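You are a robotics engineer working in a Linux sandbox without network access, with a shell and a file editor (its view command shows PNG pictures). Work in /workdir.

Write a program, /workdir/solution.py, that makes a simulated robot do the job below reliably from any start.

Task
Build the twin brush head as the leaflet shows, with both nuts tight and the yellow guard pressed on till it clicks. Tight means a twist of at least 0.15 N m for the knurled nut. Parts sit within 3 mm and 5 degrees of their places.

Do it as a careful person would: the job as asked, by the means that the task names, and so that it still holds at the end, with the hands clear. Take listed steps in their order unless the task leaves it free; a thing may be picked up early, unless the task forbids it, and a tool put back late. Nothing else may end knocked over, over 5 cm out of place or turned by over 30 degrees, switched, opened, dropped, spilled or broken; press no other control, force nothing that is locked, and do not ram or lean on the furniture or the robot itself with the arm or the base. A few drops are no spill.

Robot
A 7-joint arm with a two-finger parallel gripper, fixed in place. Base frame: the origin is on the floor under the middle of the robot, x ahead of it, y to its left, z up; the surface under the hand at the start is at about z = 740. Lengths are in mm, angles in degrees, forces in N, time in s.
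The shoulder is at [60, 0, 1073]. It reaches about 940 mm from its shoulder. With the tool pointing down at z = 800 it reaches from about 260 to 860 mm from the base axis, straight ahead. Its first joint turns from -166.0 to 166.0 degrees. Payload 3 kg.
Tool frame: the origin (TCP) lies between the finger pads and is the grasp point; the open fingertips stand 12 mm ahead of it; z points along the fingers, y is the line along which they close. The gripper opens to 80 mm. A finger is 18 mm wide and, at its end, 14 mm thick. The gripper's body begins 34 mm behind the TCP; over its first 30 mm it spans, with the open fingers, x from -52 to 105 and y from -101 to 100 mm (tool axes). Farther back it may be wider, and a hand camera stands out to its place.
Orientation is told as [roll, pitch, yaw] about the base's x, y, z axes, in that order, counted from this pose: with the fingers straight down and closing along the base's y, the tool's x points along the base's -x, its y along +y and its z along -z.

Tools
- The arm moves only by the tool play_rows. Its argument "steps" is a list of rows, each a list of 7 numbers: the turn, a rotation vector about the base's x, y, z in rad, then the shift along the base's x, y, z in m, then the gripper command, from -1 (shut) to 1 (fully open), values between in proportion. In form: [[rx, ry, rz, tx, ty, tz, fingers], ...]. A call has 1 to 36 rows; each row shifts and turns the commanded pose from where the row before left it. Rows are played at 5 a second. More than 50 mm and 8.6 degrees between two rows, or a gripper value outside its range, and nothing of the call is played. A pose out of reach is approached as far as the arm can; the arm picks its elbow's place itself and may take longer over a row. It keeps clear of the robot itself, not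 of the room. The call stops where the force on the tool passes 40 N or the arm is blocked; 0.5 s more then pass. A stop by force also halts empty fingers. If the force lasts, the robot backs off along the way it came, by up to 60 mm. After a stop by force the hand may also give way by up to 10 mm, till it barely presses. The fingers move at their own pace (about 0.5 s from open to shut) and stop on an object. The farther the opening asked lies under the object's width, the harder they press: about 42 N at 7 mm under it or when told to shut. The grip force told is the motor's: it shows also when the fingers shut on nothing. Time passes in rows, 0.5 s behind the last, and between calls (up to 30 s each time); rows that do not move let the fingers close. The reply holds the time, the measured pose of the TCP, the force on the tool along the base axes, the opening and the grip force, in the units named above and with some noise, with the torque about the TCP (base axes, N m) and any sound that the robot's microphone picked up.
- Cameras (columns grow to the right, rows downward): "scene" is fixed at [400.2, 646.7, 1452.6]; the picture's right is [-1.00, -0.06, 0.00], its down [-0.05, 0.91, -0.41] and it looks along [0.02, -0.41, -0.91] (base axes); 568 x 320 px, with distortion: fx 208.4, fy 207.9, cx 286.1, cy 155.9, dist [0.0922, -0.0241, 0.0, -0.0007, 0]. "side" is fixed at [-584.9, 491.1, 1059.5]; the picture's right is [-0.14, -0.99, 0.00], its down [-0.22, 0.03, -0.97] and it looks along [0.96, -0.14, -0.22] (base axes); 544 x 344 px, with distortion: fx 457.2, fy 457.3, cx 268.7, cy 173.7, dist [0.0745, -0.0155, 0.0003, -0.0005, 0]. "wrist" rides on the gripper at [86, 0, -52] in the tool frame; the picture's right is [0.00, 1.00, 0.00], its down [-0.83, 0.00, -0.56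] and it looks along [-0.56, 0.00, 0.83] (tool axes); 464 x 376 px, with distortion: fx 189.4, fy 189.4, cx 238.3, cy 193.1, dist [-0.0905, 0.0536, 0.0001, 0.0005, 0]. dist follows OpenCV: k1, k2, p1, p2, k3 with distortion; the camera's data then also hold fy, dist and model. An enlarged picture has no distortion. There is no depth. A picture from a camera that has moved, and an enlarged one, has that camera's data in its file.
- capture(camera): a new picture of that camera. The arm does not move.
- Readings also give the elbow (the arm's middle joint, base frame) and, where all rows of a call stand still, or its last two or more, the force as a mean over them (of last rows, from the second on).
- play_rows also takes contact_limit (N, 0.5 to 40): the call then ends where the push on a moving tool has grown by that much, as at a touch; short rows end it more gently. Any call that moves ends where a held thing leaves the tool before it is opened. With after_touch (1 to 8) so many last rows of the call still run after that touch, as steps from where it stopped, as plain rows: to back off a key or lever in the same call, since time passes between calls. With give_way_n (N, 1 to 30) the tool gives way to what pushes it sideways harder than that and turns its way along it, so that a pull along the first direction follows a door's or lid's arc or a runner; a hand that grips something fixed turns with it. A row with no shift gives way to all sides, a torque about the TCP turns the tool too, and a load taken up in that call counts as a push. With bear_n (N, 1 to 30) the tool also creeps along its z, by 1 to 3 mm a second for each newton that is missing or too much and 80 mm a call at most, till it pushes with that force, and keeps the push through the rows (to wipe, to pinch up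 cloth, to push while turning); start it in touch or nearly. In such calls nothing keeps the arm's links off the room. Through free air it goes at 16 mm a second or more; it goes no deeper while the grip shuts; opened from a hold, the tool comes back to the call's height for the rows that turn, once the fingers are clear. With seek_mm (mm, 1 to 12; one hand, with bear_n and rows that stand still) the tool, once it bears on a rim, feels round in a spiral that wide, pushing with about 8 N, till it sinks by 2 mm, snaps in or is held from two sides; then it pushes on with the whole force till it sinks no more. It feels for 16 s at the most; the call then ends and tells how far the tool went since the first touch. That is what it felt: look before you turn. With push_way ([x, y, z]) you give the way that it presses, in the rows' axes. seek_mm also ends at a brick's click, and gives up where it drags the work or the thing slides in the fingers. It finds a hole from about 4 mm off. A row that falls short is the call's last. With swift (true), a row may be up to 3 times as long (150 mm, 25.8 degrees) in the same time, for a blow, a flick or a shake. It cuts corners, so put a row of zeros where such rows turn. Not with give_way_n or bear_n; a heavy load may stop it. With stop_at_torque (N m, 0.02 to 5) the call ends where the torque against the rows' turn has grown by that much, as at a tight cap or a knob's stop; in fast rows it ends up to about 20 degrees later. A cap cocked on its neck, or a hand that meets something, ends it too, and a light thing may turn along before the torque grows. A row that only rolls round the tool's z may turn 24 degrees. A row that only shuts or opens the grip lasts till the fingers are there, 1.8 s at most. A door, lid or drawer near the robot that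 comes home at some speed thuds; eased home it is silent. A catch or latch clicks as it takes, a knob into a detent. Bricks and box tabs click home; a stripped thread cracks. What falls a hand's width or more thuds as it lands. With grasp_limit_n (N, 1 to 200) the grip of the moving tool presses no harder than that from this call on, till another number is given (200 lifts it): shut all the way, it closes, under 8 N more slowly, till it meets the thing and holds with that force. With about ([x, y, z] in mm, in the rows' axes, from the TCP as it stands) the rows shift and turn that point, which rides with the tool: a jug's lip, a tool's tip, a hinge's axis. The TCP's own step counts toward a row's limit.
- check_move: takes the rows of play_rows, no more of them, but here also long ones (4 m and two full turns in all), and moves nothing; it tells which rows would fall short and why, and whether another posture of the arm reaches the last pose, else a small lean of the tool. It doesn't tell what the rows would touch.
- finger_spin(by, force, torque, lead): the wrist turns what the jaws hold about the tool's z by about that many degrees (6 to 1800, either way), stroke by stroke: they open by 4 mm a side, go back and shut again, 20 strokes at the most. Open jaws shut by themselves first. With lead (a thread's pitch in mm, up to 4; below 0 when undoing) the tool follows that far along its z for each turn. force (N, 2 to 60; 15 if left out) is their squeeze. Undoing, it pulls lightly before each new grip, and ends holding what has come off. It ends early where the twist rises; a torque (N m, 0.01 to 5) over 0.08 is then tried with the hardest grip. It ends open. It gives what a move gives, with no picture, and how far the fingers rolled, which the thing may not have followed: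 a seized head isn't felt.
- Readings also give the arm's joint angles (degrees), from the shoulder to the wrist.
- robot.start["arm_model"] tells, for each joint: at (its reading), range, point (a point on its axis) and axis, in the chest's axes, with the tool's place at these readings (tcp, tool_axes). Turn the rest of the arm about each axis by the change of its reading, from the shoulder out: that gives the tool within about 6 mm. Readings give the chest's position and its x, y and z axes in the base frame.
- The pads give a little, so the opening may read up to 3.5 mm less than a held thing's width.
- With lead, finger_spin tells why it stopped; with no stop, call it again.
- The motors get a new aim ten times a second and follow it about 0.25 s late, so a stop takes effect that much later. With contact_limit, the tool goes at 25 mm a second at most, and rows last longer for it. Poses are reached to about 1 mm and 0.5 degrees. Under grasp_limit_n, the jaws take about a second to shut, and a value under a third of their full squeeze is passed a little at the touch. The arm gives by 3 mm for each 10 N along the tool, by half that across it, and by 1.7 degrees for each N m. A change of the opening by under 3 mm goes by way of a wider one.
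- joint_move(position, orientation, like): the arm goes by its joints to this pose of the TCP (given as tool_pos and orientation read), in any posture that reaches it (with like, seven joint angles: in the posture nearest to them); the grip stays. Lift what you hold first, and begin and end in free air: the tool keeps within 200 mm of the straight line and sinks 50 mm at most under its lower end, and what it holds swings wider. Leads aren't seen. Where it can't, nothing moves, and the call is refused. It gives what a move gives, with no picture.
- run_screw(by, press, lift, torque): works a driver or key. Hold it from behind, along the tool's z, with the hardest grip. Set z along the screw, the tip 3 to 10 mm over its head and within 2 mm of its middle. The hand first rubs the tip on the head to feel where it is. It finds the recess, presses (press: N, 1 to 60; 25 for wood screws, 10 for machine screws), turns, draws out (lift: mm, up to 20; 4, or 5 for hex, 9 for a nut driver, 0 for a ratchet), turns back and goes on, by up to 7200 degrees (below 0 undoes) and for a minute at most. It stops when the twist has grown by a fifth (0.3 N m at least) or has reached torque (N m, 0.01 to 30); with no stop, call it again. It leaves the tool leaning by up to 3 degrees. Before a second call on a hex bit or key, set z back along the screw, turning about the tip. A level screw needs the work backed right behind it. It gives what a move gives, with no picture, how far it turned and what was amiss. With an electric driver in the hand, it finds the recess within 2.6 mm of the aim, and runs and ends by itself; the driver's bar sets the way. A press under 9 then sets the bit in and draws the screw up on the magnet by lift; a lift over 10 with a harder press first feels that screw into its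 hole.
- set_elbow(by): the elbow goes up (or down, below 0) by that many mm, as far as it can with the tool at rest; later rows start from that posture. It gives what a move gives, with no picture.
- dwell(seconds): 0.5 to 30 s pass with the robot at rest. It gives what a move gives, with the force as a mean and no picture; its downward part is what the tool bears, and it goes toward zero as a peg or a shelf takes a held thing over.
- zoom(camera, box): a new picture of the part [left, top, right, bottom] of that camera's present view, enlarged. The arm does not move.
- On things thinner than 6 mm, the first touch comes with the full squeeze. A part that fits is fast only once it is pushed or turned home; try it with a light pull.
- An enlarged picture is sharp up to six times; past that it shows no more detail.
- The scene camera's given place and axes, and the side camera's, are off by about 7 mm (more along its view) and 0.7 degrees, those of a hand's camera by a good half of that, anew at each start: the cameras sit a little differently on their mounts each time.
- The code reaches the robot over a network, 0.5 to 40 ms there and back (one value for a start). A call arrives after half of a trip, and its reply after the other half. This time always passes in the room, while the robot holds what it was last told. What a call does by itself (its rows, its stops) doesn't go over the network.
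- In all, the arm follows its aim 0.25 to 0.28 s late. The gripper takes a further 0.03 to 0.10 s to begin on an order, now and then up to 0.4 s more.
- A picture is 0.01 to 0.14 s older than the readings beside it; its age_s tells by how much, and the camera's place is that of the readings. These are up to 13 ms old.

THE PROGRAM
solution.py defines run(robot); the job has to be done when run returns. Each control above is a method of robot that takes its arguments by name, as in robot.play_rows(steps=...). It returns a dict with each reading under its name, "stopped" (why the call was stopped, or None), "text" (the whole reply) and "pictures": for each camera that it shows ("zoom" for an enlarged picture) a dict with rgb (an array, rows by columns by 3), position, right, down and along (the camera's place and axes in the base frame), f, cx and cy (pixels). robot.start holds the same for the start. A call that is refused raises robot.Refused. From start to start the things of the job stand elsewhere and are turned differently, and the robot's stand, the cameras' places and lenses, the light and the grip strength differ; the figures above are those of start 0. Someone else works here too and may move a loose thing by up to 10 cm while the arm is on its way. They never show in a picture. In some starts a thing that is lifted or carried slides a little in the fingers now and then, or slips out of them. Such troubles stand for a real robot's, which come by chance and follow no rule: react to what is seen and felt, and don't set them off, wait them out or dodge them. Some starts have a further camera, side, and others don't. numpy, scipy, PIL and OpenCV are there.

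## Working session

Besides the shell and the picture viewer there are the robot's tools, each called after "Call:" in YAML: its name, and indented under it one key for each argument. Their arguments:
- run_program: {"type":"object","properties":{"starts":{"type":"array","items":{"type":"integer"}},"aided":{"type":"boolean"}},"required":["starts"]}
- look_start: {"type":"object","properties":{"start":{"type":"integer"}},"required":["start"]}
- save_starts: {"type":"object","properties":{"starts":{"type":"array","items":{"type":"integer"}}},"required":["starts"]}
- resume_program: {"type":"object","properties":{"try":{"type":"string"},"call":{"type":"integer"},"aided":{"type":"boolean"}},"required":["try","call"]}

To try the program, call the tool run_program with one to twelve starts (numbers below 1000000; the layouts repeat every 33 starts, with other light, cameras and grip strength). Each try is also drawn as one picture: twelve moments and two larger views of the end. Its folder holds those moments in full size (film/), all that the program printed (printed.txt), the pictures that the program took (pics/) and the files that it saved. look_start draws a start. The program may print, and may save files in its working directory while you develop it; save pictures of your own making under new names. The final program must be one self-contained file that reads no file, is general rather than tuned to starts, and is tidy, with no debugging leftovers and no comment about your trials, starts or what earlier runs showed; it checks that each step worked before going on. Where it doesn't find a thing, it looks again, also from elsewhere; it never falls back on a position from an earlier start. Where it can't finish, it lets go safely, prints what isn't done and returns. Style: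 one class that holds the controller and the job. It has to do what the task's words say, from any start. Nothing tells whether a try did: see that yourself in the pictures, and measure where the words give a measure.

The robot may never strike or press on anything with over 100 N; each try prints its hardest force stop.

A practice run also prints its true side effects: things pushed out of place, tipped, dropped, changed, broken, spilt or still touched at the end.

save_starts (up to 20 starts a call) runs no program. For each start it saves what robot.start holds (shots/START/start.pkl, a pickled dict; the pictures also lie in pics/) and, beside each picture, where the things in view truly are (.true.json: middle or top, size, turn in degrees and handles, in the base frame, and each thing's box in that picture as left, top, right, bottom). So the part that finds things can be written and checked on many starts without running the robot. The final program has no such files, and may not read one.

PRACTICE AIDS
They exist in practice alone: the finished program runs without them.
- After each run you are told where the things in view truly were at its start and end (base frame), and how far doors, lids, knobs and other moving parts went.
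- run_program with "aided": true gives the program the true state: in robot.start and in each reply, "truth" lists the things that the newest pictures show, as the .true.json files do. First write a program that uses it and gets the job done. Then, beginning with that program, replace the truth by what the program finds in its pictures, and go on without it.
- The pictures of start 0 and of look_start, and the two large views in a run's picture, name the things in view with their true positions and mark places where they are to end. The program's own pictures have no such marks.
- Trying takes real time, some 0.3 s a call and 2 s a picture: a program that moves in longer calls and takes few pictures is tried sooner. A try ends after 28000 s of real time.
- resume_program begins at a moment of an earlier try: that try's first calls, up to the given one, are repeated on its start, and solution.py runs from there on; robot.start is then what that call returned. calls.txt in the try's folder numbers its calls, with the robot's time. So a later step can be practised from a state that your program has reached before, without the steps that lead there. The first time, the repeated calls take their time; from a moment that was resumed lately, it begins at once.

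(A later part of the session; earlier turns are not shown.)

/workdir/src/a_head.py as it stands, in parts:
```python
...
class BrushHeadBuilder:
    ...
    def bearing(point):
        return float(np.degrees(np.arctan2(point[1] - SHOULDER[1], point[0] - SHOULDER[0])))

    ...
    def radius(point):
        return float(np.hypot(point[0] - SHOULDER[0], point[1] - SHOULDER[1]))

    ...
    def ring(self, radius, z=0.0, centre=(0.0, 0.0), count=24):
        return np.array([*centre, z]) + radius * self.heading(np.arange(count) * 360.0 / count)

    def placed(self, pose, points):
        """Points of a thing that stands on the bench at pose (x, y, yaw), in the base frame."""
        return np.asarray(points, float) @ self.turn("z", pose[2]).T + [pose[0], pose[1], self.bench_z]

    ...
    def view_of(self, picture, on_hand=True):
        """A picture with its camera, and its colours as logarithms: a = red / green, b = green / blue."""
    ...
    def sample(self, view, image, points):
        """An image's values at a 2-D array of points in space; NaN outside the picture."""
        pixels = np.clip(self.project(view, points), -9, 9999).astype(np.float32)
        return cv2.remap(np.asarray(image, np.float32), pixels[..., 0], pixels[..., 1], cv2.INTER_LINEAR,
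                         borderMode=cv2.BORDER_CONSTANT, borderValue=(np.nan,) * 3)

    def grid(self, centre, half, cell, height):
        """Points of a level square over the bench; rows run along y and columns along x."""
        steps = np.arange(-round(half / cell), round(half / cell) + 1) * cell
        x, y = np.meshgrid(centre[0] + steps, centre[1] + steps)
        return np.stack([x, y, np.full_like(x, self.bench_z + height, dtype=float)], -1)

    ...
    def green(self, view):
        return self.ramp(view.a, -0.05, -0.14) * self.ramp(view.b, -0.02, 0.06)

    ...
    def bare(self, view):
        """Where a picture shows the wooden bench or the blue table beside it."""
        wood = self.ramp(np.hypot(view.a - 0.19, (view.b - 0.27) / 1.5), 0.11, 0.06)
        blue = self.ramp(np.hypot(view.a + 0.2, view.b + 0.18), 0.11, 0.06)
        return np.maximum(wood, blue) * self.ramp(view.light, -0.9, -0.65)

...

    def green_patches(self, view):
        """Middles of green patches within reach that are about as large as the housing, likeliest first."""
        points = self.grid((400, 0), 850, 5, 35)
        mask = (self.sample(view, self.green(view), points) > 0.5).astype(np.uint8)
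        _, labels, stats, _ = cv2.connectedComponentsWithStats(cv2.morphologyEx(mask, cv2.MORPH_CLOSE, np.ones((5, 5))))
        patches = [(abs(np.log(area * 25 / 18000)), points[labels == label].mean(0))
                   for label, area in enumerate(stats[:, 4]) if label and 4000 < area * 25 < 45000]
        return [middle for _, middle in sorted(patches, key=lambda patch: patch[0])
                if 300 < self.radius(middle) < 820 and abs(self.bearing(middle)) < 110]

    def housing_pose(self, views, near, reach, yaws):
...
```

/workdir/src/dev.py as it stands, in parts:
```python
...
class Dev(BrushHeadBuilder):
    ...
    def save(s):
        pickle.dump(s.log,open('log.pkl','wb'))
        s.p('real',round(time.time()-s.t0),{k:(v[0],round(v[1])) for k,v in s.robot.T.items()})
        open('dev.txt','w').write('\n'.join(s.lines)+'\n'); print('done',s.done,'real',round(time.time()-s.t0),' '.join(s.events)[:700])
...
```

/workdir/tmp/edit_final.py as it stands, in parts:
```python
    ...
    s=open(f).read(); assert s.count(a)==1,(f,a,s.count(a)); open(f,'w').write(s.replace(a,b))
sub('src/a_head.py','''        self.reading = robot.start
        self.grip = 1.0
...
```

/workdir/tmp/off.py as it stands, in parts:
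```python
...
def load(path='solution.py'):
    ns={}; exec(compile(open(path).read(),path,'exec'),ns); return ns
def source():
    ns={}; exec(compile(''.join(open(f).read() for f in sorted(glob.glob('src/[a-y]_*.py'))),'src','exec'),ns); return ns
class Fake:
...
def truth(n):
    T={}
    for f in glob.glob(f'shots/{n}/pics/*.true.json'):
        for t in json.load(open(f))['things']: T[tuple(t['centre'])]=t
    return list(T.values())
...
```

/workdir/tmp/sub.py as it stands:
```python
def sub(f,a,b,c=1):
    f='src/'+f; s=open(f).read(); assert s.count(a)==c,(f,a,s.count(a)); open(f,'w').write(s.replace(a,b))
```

View /workdir/tmp/cal934.png

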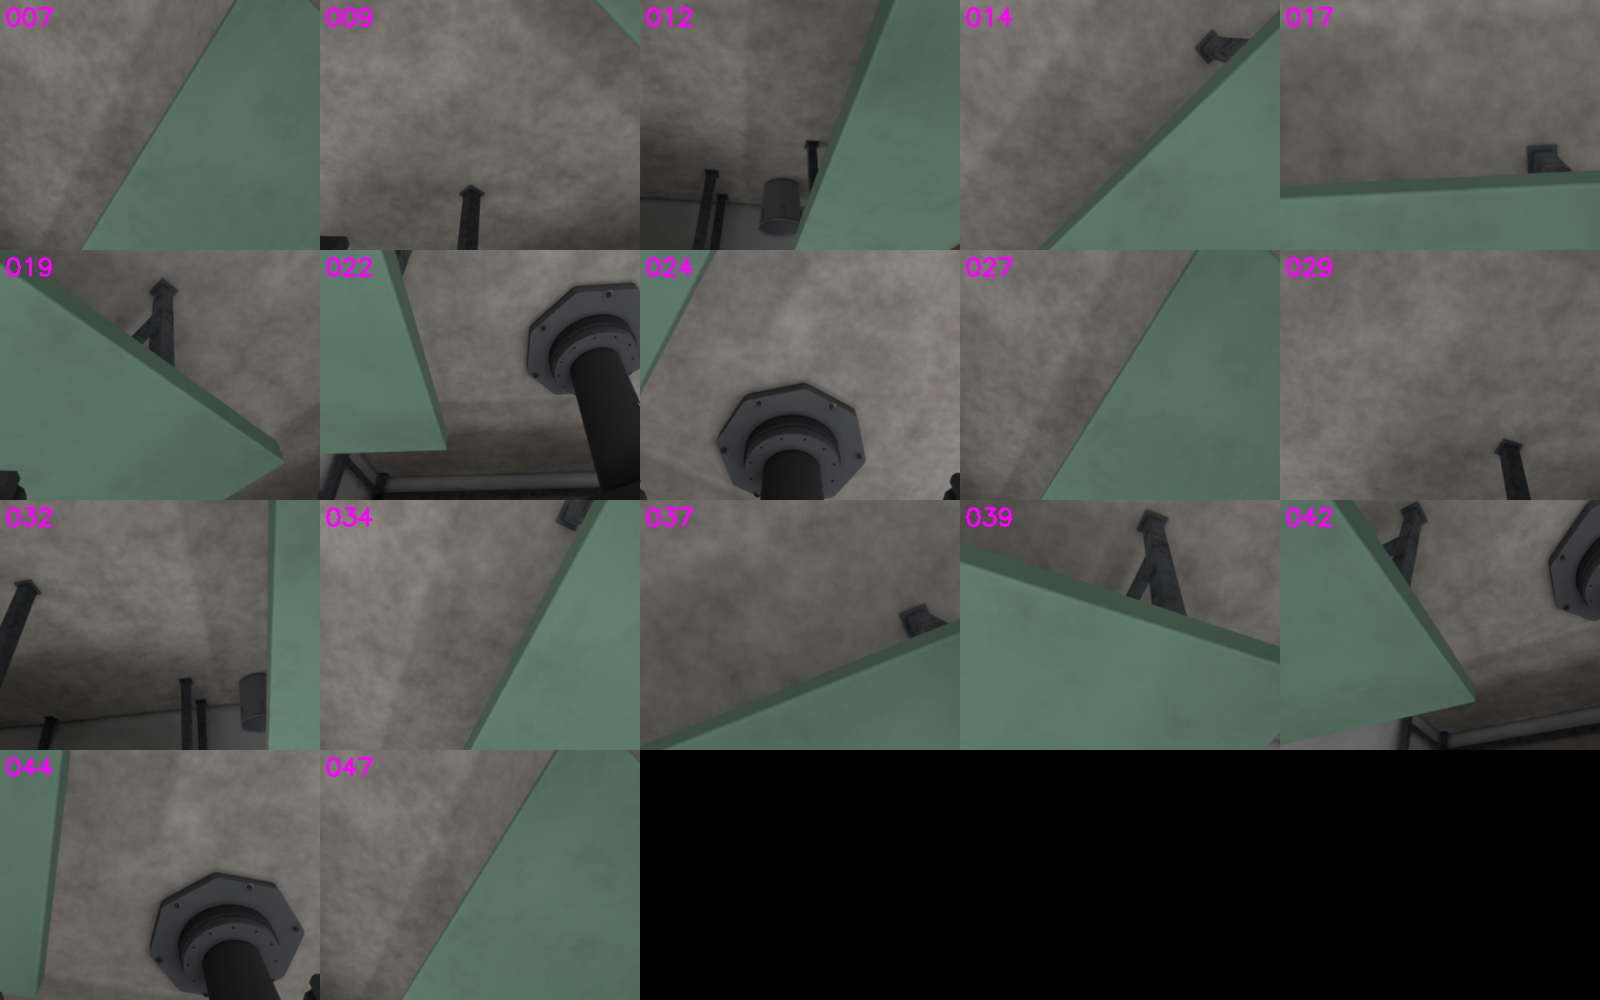

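```bash
cd /workdir && python3 - <<'E'
import glob,numpy as np,cv2
from PIL import Image
ds=[d for d in sorted(glob.glob('runs/*_start*')) if int(d.split('start')[1])%33==14]
print(ds)
rows=[]
for d in ['runs/047_start934013']+ds[-3:-1]:
    ims=[]
    for n in ('scene','side','wrist'):
        try: im=np.array(Image.open(f'{d}/pics/000_{n}.png').convert('RGB'))
        except Exception: im=np.zeros((10,10,3),np.uint8)
        ims.append(cv2.resize(im,(540,330)))
    rows.append(np.hstack(ims))
Image.fromarray(np.vstack(rows)).save('tmp/s934.png')
E
cat tmp/htest2.py; cat tmp/off.py; ls shots | wc -l
```

```text
['runs/010_start14', 'runs/017_start14', 'runs/023_start14', 'runs/030_start47', 'runs/039_start165113', 'runs/047_start934013']
import sys,time; sys.path.insert(0,'tmp')
from off import *
np.set_printoptions(suppress=True,precision=2,linewidth=200)
ns=source(); H=pickle.load(open('tmp/hviews.pkl','rb')); J=[]
for k,h in enumerate(H):
    if h['run'][:3]=='018' or '43' in h['run']: continue
    b=ns['BrushHeadBuilder'](Fake(0)); b.kit,b.mount_error,b.cast,b.bench_z,b.fitted=h['kit'],h['err'],h['cast'],h['bench_z'],h['fitted']
    V=[b.view_of(p) for p in h['pics']]; rng=np.random.default_rng(k)
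    for t in range(12):
        g=b.kit+rng.uniform(-1,1,3)*[12,12,10]
        q,n=b.fit_pins(V,g)
        if np.abs(q-b.kit).max()>1: J.append((np.mean(n>.6),np.sort(n),q-b.kit))
print(len(J)); 
for j in sorted(J,key=lambda j:-j[0]-j[1].mean()/10)[:12]: print(j)
import sys,pickle,re,glob,json
sys.path.insert(0,'tmp')
from geo import tile
import numpy as np, cv2
def load(path='solution.py'):
    ns={}; exec(compile(open(path).read(),path,'exec'),ns); return ns
def source():
    ns={}; exec(compile(''.join(open(f).read() for f in sorted(glob.glob('src/[a-y]_*.py'))),'src','exec'),ns); return ns
class Fake:
    def __init__(s,n): s.start=pickle.load(open(f'shots/{n}/start.pkl','rb'))
def builder(ns,run,n=0):
    L=pickle.load(open(f'{run}/log.pkl','rb'))
    b=ns['BrushHeadBuilder'](Fake(n)); b.kit=L[-1]['kit']; b.cast=L[-1]['cast']; b.mount_error=L[-1]['err']; b.bench_z=L[-1]['bench_z']
    return b,L
def truth(n):
    T={}
    for f in glob.glob(f'shots/{n}/pics/*.true.json'):
        for t in json.load(open(f))['things']: T[tuple(t['centre'])]=t
    return list(T.values())
def u8(x): return np.clip(np.nan_to_num(x),0,255).astype(np.uint8)
20
```

View /workdir/tmp/s934.png

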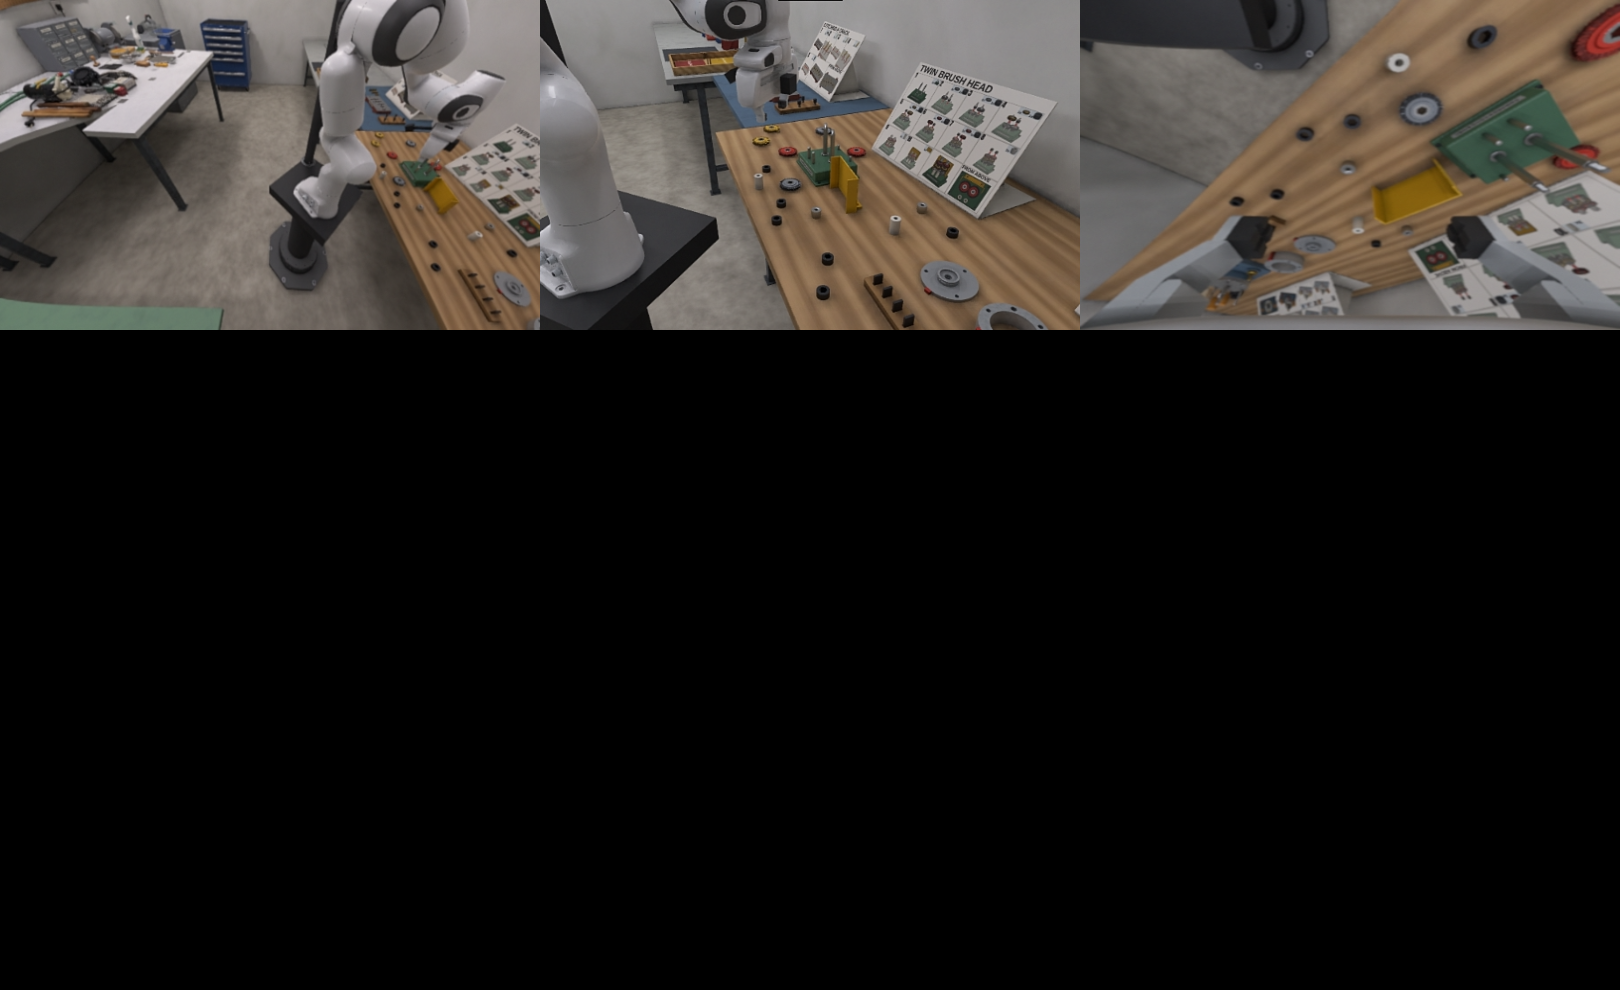

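```bash
cd /workdir && df -h . | tail -1; ls -d runs/*/pics/000_scene.png | wc -l; ls shots; cat runs/047_start934013/pics/000_wrist.json; echo; cat runs/047_start934013/pics/007_zoom.json; echo; cat tmp/cal.py | head -40; nproc; tail -50 src/j_fit.py
```

```text
/dev/vda        252G  5.5G   76G   7% /
52
0
1
10
11
12
13
14
15
16
17
18
19
2
3
4
5
6
7
8
9
{"position": [173.8, 334.2, 1044.2], "right": [0.0003, 1.0, 0.0006], "down": [0.8272, -0.0006, 0.562], "along": [0.562, 0.0004, -0.8272], "f": 189.4, "cx": 238.3, "cy": 193.1, "fy": 189.4, "dist": [-0.0905, 0.0536, 0.0001, 0.0005, 0], "model": "radial", "age_s": 0.026}
{"position": [-68.6, -614.1, 1054.9], "right": [0.9777, -0.2098, 0.0006], "down": [-0.1746, -0.812, 0.5569], "along": [-0.1163, -0.5446, -0.8306], "f": 338.6, "cx": 233.4, "cy": 334.2, "age_s": 0.023}
import sys; sys.path.insert(0,'tmp')
from off import *
from scipy.optimize import least_squares
ns=source()
names='sx wz wr sz sr fx fy fz fr gx gy gz gr bx by0 by1 bz'.split()
G0=np.array([25,45,11,143,3.1,17,-52,78,2.7,40,48,58,2.7,67.5,-66,58,42.])
def model(b,g):
    g=dict(zip(names,g)); F=[]
    def circ(n,c,z,r,k):
        N=b.heading(np.arange(k)*360/k); F.append((n,np.array([*c,z])+r*N,N))
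    for s in(-1,1):
        circ('washer',(s*g['sx'],0),g['wz'],g['wr'],40); circ('stud',(s*g['sx'],0),g['sz'],g['sr'],20)
        circ('fpin',(s*g['fx'],g['fy']),g['fz'],g['fr'],12); circ('gpin',(s*g['gx'],g['gy']),g['gz'],g['gr'],12)
        t=np.linspace(-55,50,15); F.append(('side',np.c_[t*0+s*g['bx'],t,t*0+g['bz']],np.tile([s,0,0.],(15,1))))
        t=np.linspace(-58,58,15); F.append(('end',np.c_[t,t*0+(g['by1'] if s>0 else g['by0']),t*0+g['bz']],np.tile([0,s,0.],(15,1))))
    return F
def visible(b,pose,v,P,n):
    ok=np.ones(len(P),bool)
    for S in b.placed(pose,[[-25,0,0],[25,0,0]]):
        d=v.place-P; d=d*((b.bench_z+145-P[:,2])/d[:,2])[:,None]
        t=np.clip(np.sum((S-P)[:,:2]*d[:,:2],1)/np.maximum(1e-6,np.sum(d[:,:2]**2,1)),0,1)
        ok&=(np.linalg.norm(P[:,:2]+t[:,None]*d[:,:2]-S[:2],axis=1)>8.5)|(n=='stud')
    return ok
def fit(runs,G,free,use,verbose=True):
    S=[]
    for r in runs:
        b,L=builder(ns,r); V=[b.view_of(l['pic']) for l in L if l['tag']=='cal']
        S.append([b,V,np.r_[b.kit,0,np.zeros(6)]])
    def W(b,x,P): return b.placed(x[:3],P)+[0,0,x[3]]
    for reach in (5,3,2,1.2,.8,.8):
        T=[]
        for b,V,x in S:
            t=[]
            for v in V:
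                b.correct(v,x[4:])
                for j,(n,P,N) in enumerate(model(b,G)):
                    if n not in use or (reach>2.5 and n in('stud','fpin','gpin')): continue
                    P=W(b,x,P); N=N@b.turn('z',x[2]).T; Tn=np.cross([0,0,1],N)
                    img={'washer':v.rgb[...,0]/150,'stud':np.dstack([v.a*2,v.b*2,v.light]),'fpin':v.rgb[...,0]/150,'gpin':v.rgb[...,0]/150}.get(n)
                    if img is None: img=-v.a
2
        self.sounds, yaw = "", self.fitting_yaw(place)
        over = self.over_place(place, CARRY_Z)[0]
        if self.handy(place) and self.carry(over, yaw) and self.thread_on(place):
            fast = self.tighten(place) if place.kind == "nut" else place.kind != "guard" or self.press_home()
        elif self.gripping():
            self.put_back()
            return False
        else:
            fast = self.clicked() if place.kind == "guard" else place.kind != "nut"
        self.let_go()
        if fast and self.seated(place, yaw):
            return True
        self.track_housing()
        if place.kind == "nut":
            fast = self.tighten_in_place(place)
        return fast and (self.seated(place, yaw + 60) or self.seated(place, yaw))

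    def fit(self, place):
        for _ in range(6):
            if self.take(place.kind) and self.put_on(place):
                if PARTS[place.kind].hexagon:
                    self.true_up(place)
                self.fitted.append(place)
                return
            if self.missing():
                self.take_stock()
            self.track_housing()
        raise RuntimeError(f"{place.name} could not be fitted")

    def withdraw(self):
        """Leaves the hand empty and well above the work."""
        if self.held and self.gripping():
            self.rise()
            self.set_down()
        self.held = None
        self.rise(100)

    def build(self):
        try:
            try:
                self.find_housing()
                self.calibrate()
                self.take_stock()
                for place in self.places():
                    self.fit(place)
            finally:
                self.withdraw()
        except (RuntimeError, ValueError, IndexError, self.robot.Refused) as error:
            left = ", ".join(place.name for place in self.places()[len(self.fitted):])
            print(f"Stopped: {error}. Not done: {left or 'lifting the hand clear'}.")
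```

```bash
cd /workdir && cat > tmp/fh.py <<'E'
import sys,time,os; sys.path.insert(0,'tmp')
from off import *
from PIL import Image
np.set_printoptions(suppress=True,precision=2,linewidth=200)
ns=source()
def pic(f):
    p=json.load(open(f[:-3]+'json')); p['rgb']=np.array(Image.open(f).convert('RGB')); return p
if __name__=='__main__':
  for d in sorted(glob.glob('runs/*/pics/000_scene.png')):
    d=os.path.dirname(d)
    zs=sorted(glob.glob(d+'/*_zoom.png'),key=lambda f:int(os.path.basename(f).split('_')[0]))
    b=ns['BrushHeadBuilder'](Fake(0))
    near=None
    for n in ('scene','wrist','side'):
        f=f'{d}/000_{n}.png'
        if os.path.exists(f):
            g=b.green_patches(b.view_of(pic(f),n=='wrist'))
            if g and near is None: near=g[0]
    v=b.view_of(pic(zs[0]))
    pose,score=b.housing_pose([v],near,70,np.arange(0,360,3))
    deck=np.array([[x,y,39.6] for x in range(-62,63,31) for y in (-60,-30,25,53)],float)
    around=np.array([[x,y,10] for x in range(-60,61,30) for y in (-80,74)]+[[x,y,10] for x in (-88,88) for y in range(-50,51,25)],float)
    rim=np.vstack([b.ring(15,39.6,xy,12) for xy in ns['SPINDLES']]); wash=np.vstack([b.ring(9,42.7,xy,12) for xy in ns['SPINDLES']])
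    m=lambda c,P: np.nanmean(b.sample(v,c(v),b.placed(pose,P)[None]))
    print(d[5:-5],near[:2].round(),pose.round(),'%.2f'%score,'deck %.2f around %.2f rim g %.2f grey %.2f wash %.2f'%(m(b.green,deck),m(b.green,around),m(b.green,rim),m(b.grey,rim),m(b.grey,wash)))
E
python3 tmp/fh.py
```

```text
041_start618249 [383. 546.] [382. 542. 316.] 2.50 deck 1.00 around 0.00 rim g 1.00 grey 0.00 wash 0.79
041_start736137 [ 422. -365.] [ 442. -347.  224.] 2.48 deck 1.00 around 0.00 rim g 1.00 grey 0.00 wash 0.78
041_start744886 [ 504. -204.] [ 502. -185.  272.] 2.46 deck 1.00 around 0.00 rim g 1.00 grey 0.00 wash 0.76
041_start749239 [ 501. -294.] [ 511. -343.  227.] 2.28 deck 0.92 around 0.20 rim g 1.00 grey 0.01 wash 0.80
041_start750531 [557. 228.] [557. 215. 270.] 2.51 deck 1.00 around 0.00 rim g 1.00 grey 0.00 wash 0.81
041_start784019 [603. 125.] [603. 119. 270.] 2.44 deck 0.95 around 0.00 rim g 1.00 grey 0.00 wash 0.78
041_start791054 [654. 163.] [656. 163. 270.] 2.47 deck 1.00 around 0.00 rim g 1.00 grey 0.00 wash 0.78
041_start839034 [414. 371.] [411. 368. 316.] 2.53 deck 1.00 around 0.00 rim g 1.00 grey 0.00 wash 0.82
041_start843224 [341. 578.] [338. 577. 316.] 2.50 deck 0.98 around 0.01 rim g 1.00 grey 0.02 wash 0.83
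041_start863152 [512. 323.] [506. 313. 270.] 2.52 deck 1.00 around 0.00 rim g 1.00 grey 0.02 wash 0.82
041_start874975 [409. 576.] [419. 580. 316.] 2.45 deck 0.95 around 0.00 rim g 1.00 grey 0.00 wash 0.80
041_start971919 [384. 500.] [383. 503.  -0.] 2.52 deck 1.00 around 0.00 rim g 1.00 grey 0.01 wash 0.81
043_start1 [420. 410.] [421. 438. 314.] 2.47 deck 1.00 around 0.02 rim g 1.00 grey 0.00 wash 0.79
043_start10 [ 484. -208.] [ 504. -185.  270.] 2.46 deck 0.94 around 0.01 rim g 1.00 grey 0.00 wash 0.81
043_start12 [536. 227.] [549. 210. 270.] 2.52 deck 1.00 around 0.00 rim g 1.00 grey 0.00 wash 0.82
043_start3 [370. 503.] [389. 502.  -2.] 2.45 deck 0.95 around 0.00 rim g 1.00 grey 0.01 wash 0.81
043_start4 [486. 316.] [503. 316. 270.] 2.45 deck 0.95 around 0.00 rim g 1.00 grey 0.00 wash 0.80
043_start5 [628. 110.] [603. 112. 270.] 2.52 deck 1.00 around 0.00 rim g 1.00 grey 0.00 wash 0.82
043_start7 [ 501. -345.] [ 509. -344.  226.] 2.47 deck 0.95 around 0.02 rim g 1.00 grey 0.00 wash 0.83
043_start8 [342. 581.] [346. 579. 315.] 2.49 deck 1.00 around 0.00 rim g 1.00 grey 0.00 wash 0.79
045_start10 [ 484. -208.] [ 504. -185.  270.] 2.46 deck 0.94 around 0.01 rim g 1.00 grey 0.00 wash 0.81
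045_start12 [536. 227.] [549. 210. 272.] 2.51 deck 1.00 around 0.00 rim g 1.00 grey 0.00 wash 0.80
045_start13 [413. 583.] [417. 581. 316.] 2.43 deck 0.94 around 0.01 rim g 1.00 grey 0.00 wash 0.79
045_start17 [401. 510.] [421. 508. 316.] 2.42 deck 0.91 around 0.00 rim g 1.00 grey 0.00 wash 0.81
045_start2 [344. 510.] [354. 514. 316.] 2.46 deck 1.00 around 0.01 rim g 1.00 grey 0.01 wash 0.76
045_start4 [486. 316.] [502. 316. 270.] 2.46 deck 0.95 around 0.00 rim g 1.00 grey 0.00 wash 0.80
045_start5 [628. 110.] [603. 112. 270.] 2.51 deck 1.00 around 0.00 rim g 1.00 grey 0.00 wash 0.80
045_start7 [ 501. -345.] [ 509. -344.  226.] 2.46 deck 0.95 around 0.01 rim g 1.00 grey 0.00 wash 0.81
046_start118697 [407. 446.] [420. 437. 314.] 2.51 deck 1.00 around 0.00 rim g 1.00 grey 0.00 wash 0.80
046_start121240 [ 588. -187.] [ 575. -205.  224.] 2.46 deck 0.98 around 0.03 rim g 1.00 grey 0.01 wash 0.80
046_start176534 [412. 516.] [417. 508. 314.] 2.43 deck 0.95 around 0.01 rim g 1.00 grey 0.00 wash 0.78
046_start179144 [494. 505.] [488. 511. 315.] 2.44 deck 0.94 around 0.00 rim g 1.00 grey 0.01 wash 0.80
046_start278341 [602. 220.] [603. 215. 272.] 2.44 deck 0.98 around 0.00 rim g 1.00 grey 0.00 wash 0.76
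046_start297276 [546. 232.] [555. 214. 270.] 2.51 deck 1.00 around 0.00 rim g 1.00 grey 0.00 wash 0.82
046_start308005 [ 607. -321.] [ 619. -311.  225.] 2.50 deck 0.95 around 0.00 rim g 1.00 grey 0.00 wash 0.84
046_start371496 [394. 434.] [419. 438. 314.] 2.39 deck 0.90 around 0.03 rim g 1.00 grey 0.00 wash 0.80
046_start41076 [413. 356.] [412. 366. 315.] 2.46 deck 0.95 around 0.01 rim g 1.00 grey 0.00 wash 0.81
046_start434716 [ 509. -340.] [ 511. -351.  225.] 2.44 deck 0.95 around 0.00 rim g 1.00 grey 0.00 wash 0.78
046_start550319 [644. 137.] [653. 163. 270.] 2.43 deck 0.95 around 0.00 rim g 1.00 grey 0.00 wash 0.77
046_start838754 [539. 371.] [556. 367. 314.] 2.52 deck 1.00 around 0.02 rim g 1.00 grey 0.00 wash 0.83
047_start339385 [412. 584.] [417. 579. 318.] 2.44 deck 0.94 around 0.00 rim g 1.00 grey 0.00 wash 0.79
047_start413553 [ 645. -352.] [ 647. -349.  226.] 2.47 deck 0.99 around 0.01 rim g 1.00 grey 0.00 wash 0.77
047_start520204 [341. 437.] [346. 436. 315.] 2.47 deck 0.95 around 0.00 rim g 1.00 grey 0.00 wash 0.82
047_start629023 [ 480. -189.] [ 500. -184.  270.] 2.48 deck 1.00 around 0.00 rim g 1.00 grey 0.00 wash 0.79
047_start738773 [337. 519.] [346. 503. 315.] 2.47 deck 0.95 around 0.00 rim g 1.00 grey 0.00 wash 0.82
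047_start808688 [594. 266.] [605. 262. 270.] 2.45 deck 0.95 around 0.01 rim g 1.00 grey 0.01 wash 0.81
047_start818139 [368. 505.] [384. 502.   2.] 2.46 deck 0.98 around 0.00 rim g 1.00 grey 0.02 wash 0.78
047_start90817 [431. 439.] [413. 438. 316.] 2.49 deck 1.00 around 0.01 rim g 1.00 grey 0.00 wash 0.79
047_start929907 [336. 507.] [348. 505. 315.] 2.45 deck 0.94 around 0.01 rim g 1.00 grey 0.01 wash 0.79
047_start934013 [ -89. -709.] [-155. -656.   43.] 1.80 deck 0.25 around 0.21 rim g 0.00 grey 1.00 wash 1.00
047_start983508 [418. 365.] [413. 366. 316.] 2.50 deck 1.00 around 0.01 rim g 1.00 grey 0.00 wash 0.81
047_start988146 [372. 534.] [382. 543. 318.] 2.38 deck 0.94 around 0.11 rim g 1.00 grey 0.01 wash 0.82
```

Call:
save_starts:
  starts: [934013,20,21,22,23,24,25,26,27,28,29,30,31,32,33,34,35,36,37,38]

```text
shots/934013: start.pkl, pics/000_scene.true.json, pics/000_wrist.true.json, pics/000_side.true.json
shots/20: start.pkl, pics/000_scene.true.json, pics/000_wrist.true.json, pics/000_side.true.json
shots/21: start.pkl, pics/000_scene.true.json, pics/000_wrist.true.json, pics/000_side.true.json
shots/22: start.pkl, pics/000_scene.true.json, pics/000_wrist.true.json, pics/000_side.true.json
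shots/23: start.pkl, pics/000_scene.true.json, pics/000_wrist.true.json, pics/000_side.true.json
shots/24: start.pkl, pics/000_scene.true.json, pics/000_wrist.true.json, pics/000_side.true.json
shots/25: start.pkl, pics/000_scene.true.json, pics/000_wrist.true.json, pics/000_side.true.json
shots/26: start.pkl, pics/000_scene.true.json, pics/000_wrist.true.json, pics/000_side.true.json
shots/27: start.pkl, pics/000_scene.true.json, pics/000_wrist.true.json, pics/000_side.true.json
shots/28: start.pkl, pics/000_scene.true.json, pics/000_wrist.true.json, pics/000_side.true.json
shots/29: start.pkl, pics/000_scene.true.json, pics/000_wrist.true.json, pics/000_side.true.json
shots/30: start.pkl, pics/000_scene.true.json, pics/000_wrist.true.json, pics/000_side.true.json
shots/31: start.pkl, pics/000_scene.true.json, pics/000_wrist.true.json, pics/000_side.true.json
shots/32: start.pkl, pics/000_scene.true.json, pics/000_wrist.true.json, pics/000_side.true.json
shots/33: start.pkl, pics/000_scene.true.json, pics/000_wrist.true.json, pics/000_side.true.json
shots/34: start.pkl, pics/000_scene.true.json, pics/000_wrist.true.json, pics/000_side.true.json
shots/35: start.pkl, pics/000_scene.true.json, pics/000_wrist.true.json, pics/000_side.true.json
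shots/36: start.pkl, pics/000_scene.true.json, pics/000_wrist.true.json, pics/000_side.true.json
shots/37: start.pkl, pics/000_scene.true.json, pics/000_wrist.true.json, pics/000_side.true.json
shots/38: start.pkl, pics/000_scene.true.json, pics/000_wrist.true.json, pics/000_side.true.json
```

```bash
cd /workdir && cat > tmp/fh2.py <<'E'
import sys,time,os; sys.path.insert(0,'tmp')
from fh import *
K={}
for n in range(33):
    for t in truth(n):
        if 'housing' in t['name']: K[n]=np.array(t['centre'])
print(len(K))
b=ns['BrushHeadBuilder'](Fake(0))
D={}
for f in glob.glob('runs/*/pics/000_scene.png')+glob.glob('shots/*/pics/000_scene.png'):
    d=os.path.dirname(f); D[int(re.findall(r'(\d+)/pics',d)[0])]=d
if __name__=='__main__':
  T=[]
  for s,d in sorted(D.items()):
    got=[]
    for n in ('scene','wrist','side'):
        f=f'{d}/000_{n}.png'
        if not os.path.exists(f): continue
        v=b.view_of(pic(f),n=='wrist')
        points=b.grid((400,0),850,5,35)
        mask=(b.sample(v,b.green(v),points)>0.5).astype(np.uint8)
        _,labels,stats,_=cv2.connectedComponentsWithStats(cv2.morphologyEx(mask,cv2.MORPH_CLOSE,np.ones((5,5))))
        for l,a in enumerate(stats[:,4]):
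            if l and 4000<a*25<45000:
                P=points[labels==l]; m=P.mean(0)
                if not(300<b.radius(m)<820 and abs(b.bearing(m))<110): continue
                sd=np.sqrt(np.linalg.eigvalsh(np.cov(P[:,:2].T)))
                wood=np.nan_to_num(b.sample(v,b.bare(v),b.ring(130,740,m[:2])[None])).mean()
                e=np.linalg.norm(m[:2]-K[s%33][:2])
                T.append((e,s,n,a*25,sd,wood,m[:2]))
                if e<70: got.append(n)
    if len(got)<2: print('few',s,got)
  for n in ('scene','wrist','side'):
    A=np.array([[t[0],t[3],*t[4],t[5]] for t in T if t[0]<55 and t[2]==n]); print(n,len(A),'\n',np.percentile(A,[0,10,50,90,100],axis=0))
  for t in T:
    if t[0]>=55: print('%.0f'%t[0],*t[1:])
E
time python3 tmp/fh2.py
```

```text
0Traceback (most recent call last):
  File "/workdir/tmp/fh2.py", line 29, in <module>
    e=np.linalg.norm(m[:2]-K[s%33][:2])
                           ~^^^^^^
KeyError: 0

real	0m0.618s
user	0m0.630s
sys	0m0.103s
```

```bash
cd /workdir && python3 - <<'E'
import json,glob,collections
c=collections.Counter()
for f in glob.glob('shots/*/pics/*.true.json'):
    j=json.load(open(f))
    for t in j['things']: c[t['name']]+=1
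print(c); print({k:(v if k!='things' else '...') for k,v in j.items()})
E
```

```text
Counter({'spacer collar': 720, 'steel wire wheel': 240, 'brass wire wheel': 240, 'red nylon wheel': 240, 'guide roller': 240, 'knurled nut': 240})
{'time_s': 0.0, 'things': '...'}
```

```bash
cd /workdir && python3 - <<'E'
s=open('tmp/fh2.py').read()
a=s.index('for n in range(33)'); b=s.index('print(len(K))')
s=s[:a]+'''for f in sorted(glob.glob('runs/*/dev.txt')):
    m=re.search(r'^cal (\\[.*?\\])',open(f).read(),re.M)
    if m: K[int(re.findall(r'start(\\d+)',f)[0])%33]=np.array(eval(m.group(1)))
'''+s[b:]
open('tmp/fh2.py','w').write(s)
E
time python3 tmp/fh2.py
```

```text
30Traceback (most recent call last):
  File "/workdir/tmp/fh2.py", line 29, in <module>
    e=np.linalg.norm(m[:2]-K[s%33][:2])
                           ~^^^^^^
KeyError: 29

real	0m4.243s
user	0m3.930s
sys	0m0.475s
```

```bash
cd /workdir && python3 - <<'E'
s=open('tmp/fh2.py').read()
s=s.replace('print(len(K))','''for k,xy in {29:(417,438),31:(580,-205),30:(650,-347),27:(382,544),26:(559,368),25:(346,438),24:(417,368),23:(605,265)}.items(): K.setdefault(k,np.array(xy))
print([k for k in range(33) if k not in K])''').replace("    got=[]\n","    got=[]\n    if s%33 not in K: continue\n")
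open('tmp/fh2.py','w').write(s)
E
time python3 tmp/fh2.py
```

```text
[32]
few 988146 ['scene']
scene 74 
 [[    1.79 16550.      33.02    41.41     0.47]
 [    5.13 17402.5     34.19    41.75     0.67]
 [   13.55 19525.      35.94    45.1      0.8 ]
 [   28.92 23475.      40.41    49.05     0.96]
 [   53.4  26400.      42.35    54.       1.  ]]
wrist 65 
 [[    4.8   9325.      21.69    39.63     0.01]
 [   12.27 17350.      33.61    41.55     0.58]
 [   19.59 20500.      38.09    43.98     0.71]
 [   32.55 23205.      41.08    48.42     0.9 ]
 [   51.18 27250.      42.41    52.73     0.95]]
side 69 
 [[   12.07 11525.      25.47    41.78     0.28]
 [   21.75 18420.      33.56    52.35     0.46]
 [   30.89 27350.      39.55    56.41     0.62]
 [   46.62 31565.      43.54    61.5      0.74]
 [   51.54 35500.      45.11    65.75     0.77]]
1047 0 scene 6625 [18.85 32.74] 0.0 [ 116.7  -512.49]
270 0 wrist 4675 [26.14 34.1 ] 0.375 [615.08 539.2 ]
268 0 side 13025 [28.99 81.44] 0.21016847 [607.37 572.  ]
253 1 side 7850 [28.12 45.35] 0.21168499 [602.85 610.96]
260 2 side 7825 [21.17 52.54] 0.41863418 [604.78 543.75]
238 4 wrist 6150 [21.73 47.98] 0.44448015 [723.58 221.52]
56 4 wrist 10825 [24.17 38.98] 0.5416667 [505.85 258.41]
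223 4 side 5175 [11.8  48.53] 0.32852316 [717.73 247.51]
269 5 wrist 5475 [27.92 38.12] 0.61404175 [822.19 -43.9 ]
209 5 side 5575 [11.52 44.8 ] 0.3123391 [797.47  34.6 ]
249 6 wrist 5750 [19.98 51.94] 0.64393586 [ 532.54 -577.76]
238 6 side 4450 [ 9.39 47.32] 0.3977423 [ 543.85 -559.86]
259 7 wrist 6625 [33.33 39.6 ] 0.5416667 [ 559.75 -600.72]
234 7 side 13300 [37.16 58.38] 0.46488547 [ 586.02 -567.09]
283 9 wrist 5850 [14.99 48.98] 0.46501264 [696.69 413.53]
297 9 side 10050 [31.13 50.85] 0.5310755 [712.57 396.02]
220 10 side 7350 [21.22 50.06] 0.4483458 [ 719.03 -238.4 ]
254 11 side 7700 [18.65 52.69] 0.289408 [870.49  30.21]
264 12 side 10700 [32.31 48.39] 0.5225981 [749.61  36.18]
1049 13 scene 4050 [14.83 25.93] 0.0 [ 179.41 -441.2 ]
66 14 side 15450 [20.16 64.74] 0.625 [298.49 479.97]
339 14 side 13250 [37.37 55.15] 0.5927195 [649.7  531.21]
246 15 wrist 4575 [14.21 45.36] 0.43632904 [649.26 520.38]
252 15 side 5575 [10.66 49.76] 0.45949104 [656.93 514.96]
253 19 scene 7400 [22.21 51.6 ] 0.58159477 [814.31  73.36]
247 19 side 5550 [13.83 50.57] 0.3457698 [813.18  81.22]
77 20 wrist 6550 [14.48 38.91] 0.5833333 [506.24 434.52]
352 21 side 4050 [12.08 46.9 ] 0.42893013 [697.41 405.96]
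194 22 wrist 5050 [19.9  45.94] 0.39645174 [ 627.72 -499.21]
222 22 side 8500 [21.2  60.02] 0.33478752 [ 639.44 -525.44]
226 23 side 6500 [13.4  46.86] 0.33149993 [813.69 178.77]
1160 24 scene 33850 [48.52 68.82] 0.0 [ 211.31 -774.08]
309 24 wrist 9575 [33.74 55.  ] 0.36364293 [721.28 421.04]
299 24 side 11425 [39.3  51.95] 0.54336077 [713.1  412.64]
261 25 wrist 6725 [22.09 53.96] 0.5539045 [588.05 536.9 ]
248 25 side 8300 [26.61 51.15] 0.5862629 [577.77 528.84]
207 28 wrist 6450 [24.21 50.81] 0.51538736 [ 610.85 -597.98]
210 28 side 7325 [21.71 52.44] 0.6065945 [ 620.87 -595.9 ]
1339 29 scene 8800 [20.11 45.32] 0.0 [ -94.15 -799.97]
1196 29 scene 39175 [43.67 86.41] 0.0 [ 313.31 -753.87]
260 29 side 4750 [10.91 43.92] 0.36797667 [648.47 556.42]
262 31 scene 4500 [ 9.03 53.06] 0.49277887 [ 657.86 -455.25]
298 31 wrist 5300 [30.11 32.57] 0.6106414 [ 654.15 -493.54]
287 31 side 11175 [27.18 69.2 ] 0.19463734 [ 673.55 -476.43]
236 33 wrist 7375 [23.59 51.06] 0.46630582 [576.97 560.44]
237 33 side 6725 [24.76 49.21] 0.33453178 [581.38 546.  ]
228 34 wrist 8300 [27.87 49.91] 0.4544035 [613.37 555.29]
234 34 side 9650 [25.63 60.99] 0.30071256 [621.53 554.  ]
267 35 wrist 8725 [25.63 58.86] 0.41674185 [611.25 541.16]
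284 35 side 9050 [18.43 56.68] 0.18189098 [628.78 539.02]
265 37 wrist 4825 [26.27 32.62] 0.51050436 [737.95 188.01]
243 37 side 7475 [22.82 52.8 ] 0.43758297 [739.83 250.65]
239 38 scene 5475 [17.55 57.67] 0.46385348 [808.61  -9.91]
266 38 wrist 6675 [33.96 36.24] 0.5826357 [828.9  -28.95]
192 38 side 6675 [13.58 42.7 ] 0.18070345 [784.85  49.27]
70 38 side 31975 [39.43 65.83] 0.51077443 [570.36 175.89]
290 41076 wrist 4875 [16.67 57.77] 0.48968992 [704.72 408.15]
297 41076 side 12350 [39.52 51.51] 0.56535906 [708.78 425.04]
247 90817 wrist 5375 [26.79 47.81] 0.34955546 [647.14 530.37]
219 90817 side 6525 [16.89 37.83] 0.17748916 [591.61 571.  ]
276 118697 side 9950 [22.67 61.7 ] 0.29534724 [671.24 545.23]
275 121240 wrist 7125 [23.81 49.9 ] 0.6005015 [ 663.4  -466.93]
267 121240 side 7250 [20.1  56.82] 0.42815837 [ 671.79 -455.76]
221 176534 side 7900 [21.14 50.49] 0.4781022 [628.13 576.12]
264 278341 scene 4225 [ 9.17 51.83] 0.4526154 [820.62  62.69]
264 278341 side 14650 [37.86 54.26] 0.56193095 [830.41  77.97]
257 297276 side 8625 [20.25 59.47] 0.44201875 [739.01  36.29]
1220 371496 scene 30425 [42.62 69.88] 0.0 [ 259.23 -771.3 ]
256 371496 side 8025 [17.92 58.22] 0.3440049 [657.37 525.23]
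259 434716 wrist 4500 [24.   32.03] 0.6661852 [ 543.81 -603.22]
226 434716 side 10125 [30.81 49.21] 0.47395834 [ 544.85 -569.88]
58 434716 side 28225 [41.44 54.99] 0.6778572 [ 451.28 -351.47]
244 520204 side 5725 [19.86 53.08] 0.625 [580.72 507.88]
212 629023 wrist 6250 [21.17 50.24] 0.4907347 [ 708.94 -245.86]
222 629023 side 8900 [25.61 49.5 ] 0.5029153 [ 720.58 -240.66]
263 736137 scene 4575 [16.82 50.85] 0.6168868 [ 540.05 -588.93]
233 736137 wrist 4300 [15.08 37.24] 0.42694533 [ 558.46 -546.63]
260 736137 side 7850 [26.01 52.1 ] 0.48361397 [ 550.68 -581.37]
278 738773 wrist 7575 [31.14 43.44] 0.450073 [623.65 529.47]
308 738773 side 6950 [27.29 47.77] 0.38217628 [651.71 549.77]
215 744886 wrist 5700 [18.07 58.19] 0.3735603 [ 713.03 -239.8 ]
215 744886 side 7275 [18.68 52.27] 0.5629728 [ 716.6  -226.75]
231 749239 wrist 6350 [21.01 50.32] 0.63870007 [ 563.78 -570.81]
240 749239 side 13875 [40.93 51.95] 0.4991269 [ 583.07 -574.6 ]
246 750531 side 7825 [14.35 49.3 ] 0.25848746 [731.17  43.32]
248 784019 scene 5175 [13.66 54.82] 0.47197843 [822.05  -3.5 ]
193 784019 side 8125 [15.47 48.07] 0.1782188 [786.18  50.52]
63 784019 side 29675 [38.25 63.24] 0.49459085 [575.41 170.95]
226 808688 side 6375 [18.69 48.97] 0.32134023 [813.1  175.96]
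275 839034 wrist 5000 [23.33 38.7 ] 0.3653923 [684.85 429.88]
277 839034 side 6550 [12.23 47.69] 0.3209612 [687.9  425.94]
222 863152 side 4850 [11.76 48.72] 0.26091528 [712.6  235.28]
235 929907 wrist 6125 [20.26 52.02] 0.50828415 [578.96 544.1 ]
247 929907 side 8575 [28.54 64.72] 0.28163227 [589.62 553.02]
1315 934013 scene 19275 [ 13.48 120.23] 0.0 [ -88.68 -708.55]
315 934013 scene 6650 [21.07 48.98] 0.46148482 [623.2  497.67]
364 934013 wrist 4625 [25.04 39.09] 0.46066427 [673.92 514.81]
348 934013 side 8400 [26.95 50.78] 0.6385081 [659.48 532.02]
323 983508 wrist 4525 [29.76 30.4 ] 0.39664948 [739.09 392.96]
267 983508 side 5850 [11.31 47.09] 0.3079407 [678.8  419.12]
real	0m7.966s
user	0m7.483s
sys	0m0.733s
```

```bash
cd /workdir && cat tmp/sub.py && python3 - <<'E'
import sys; sys.path.insert(0,'tmp')
from sub import sub
sub('a_head.py','''        """Middles of green patches within reach that are about as large as the housing, likeliest first."""
        points = self.grid((400, 0), 850, 5, 35)
        mask = (self.sample(view, self.green(view), points) > 0.5).astype(np.uint8)
        _, labels, stats, _ = cv2.connectedComponentsWithStats(cv2.morphologyEx(mask, cv2.MORPH_CLOSE, np.ones((5, 5))))
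        patches = [(abs(np.log(area * 25 / 18000)), points[labels == label].mean(0))
                   for label, area in enumerate(stats[:, 4]) if label and 4000 < area * 25 < 45000]
        return [middle for _, middle in sorted(patches, key=lambda patch: patch[0])
                if 300 < self.radius(middle) < 820 and abs(self.bearing(middle)) < 110]
''','''        """Middles of green patches on the bench that have about the size and shape of the housing, likeliest first."""
        points, patches = self.grid((400, 0), 850, 5, 35), []
        for view in views:
            mask = (self.sample(view, self.green(view), points) > 0.5).astype(np.uint8)
            _, labels, stats, _ = cv2.connectedComponentsWithStats(cv2.morphologyEx(mask, cv2.MORPH_CLOSE, np.ones((5, 5))))
            for patch in [points[labels == label] for label, area in enumerate(stats[:, 4]) if label and area * 25 > 4000]:
                middle, sides = patch.mean(0), np.sqrt(12 * np.linalg.eigvalsh(np.cov(patch[:, :2].T)) + 25)
                bench = np.nan_to_num(self.sample(view, self.bare(view), self.ring(130, self.bench_z, middle[:2])[None]))
                if 300 < self.radius(middle) < 820 and abs(self.bearing(middle)) < 110:
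                    patches.append((np.abs(np.log(sides / (128, 152))).sum() + 1 - bench.mean(), middle))
        return [middle for doubt, middle in sorted(patches, key=lambda patch: patch[0]) if doubt < limit]
''')
sub('a_head.py','def green_patches(self, view):','def green_patches(self, views, limit):')
E
cat > tmp/fh3.py <<'E'
import sys; sys.path.insert(0,'tmp')
from fh2 import *
K[32]=None
src=''.join(open(f).read() for f in sorted(glob.glob('src/[a-y]_*.py'))).replace('return [middle for doubt, middle in','return [(doubt,middle) for doubt, middle in')
n2={}; exec(src,n2); b=n2['BrushHeadBuilder'](Fake(0)); R=[]
for s,d in sorted(D.items()):
    V=[b.view_of(pic(f'{d}/000_{n}.png'),n=='wrist') for n in ('scene','wrist','side') if os.path.exists(f'{d}/000_{n}.png')]
    P=b.green_patches(V,9); k=K[s%33] if K[s%33] is not None else P[0][1]
    e=[np.linalg.norm(m[:2]-k[:2]) for _,m in P]
    R.append((s,len(V),e[0],min(c for (c,_),x in zip(P,e) if x<80),min([c for (c,_),x in zip(P,e) if x>=80]+[9])))
R=np.array(R); print(np.percentile(R[:,1:],[0,5,50,95,100],axis=0)); print(R[np.argsort(R[:,4]-R[:,3])[:6]]); print(R[R[:,0]==934013])
E
python3 tmp/fh3.py
```

```text
def sub(f,a,b,c=1):
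    f='src/'+f; s=open(f).read(); assert s.count(a)==c,(f,a,s.count(a)); open(f,'w').write(s.replace(a,b))
[32]
[[ 3.    0.    0.08  0.65]
 [ 3.    2.73  0.1   0.68]
 [ 3.   13.82  0.22  1.29]
 [ 3.   26.63  0.43  9.  ]
 [ 3.   33.93  0.51  9.  ]]
[[    14.        3.        2.28      0.4       0.65]
 [    38.        3.       20.81      0.39      0.69]
 [934013.        3.       17.9       0.49      0.82]
 [278341.        3.        5.61      0.34      0.68]
 [    12.        3.       26.51      0.33      0.71]
 [     9.        3.       25.83      0.36      0.79]]
[[934013.        3.       17.9       0.49      0.82]]
```

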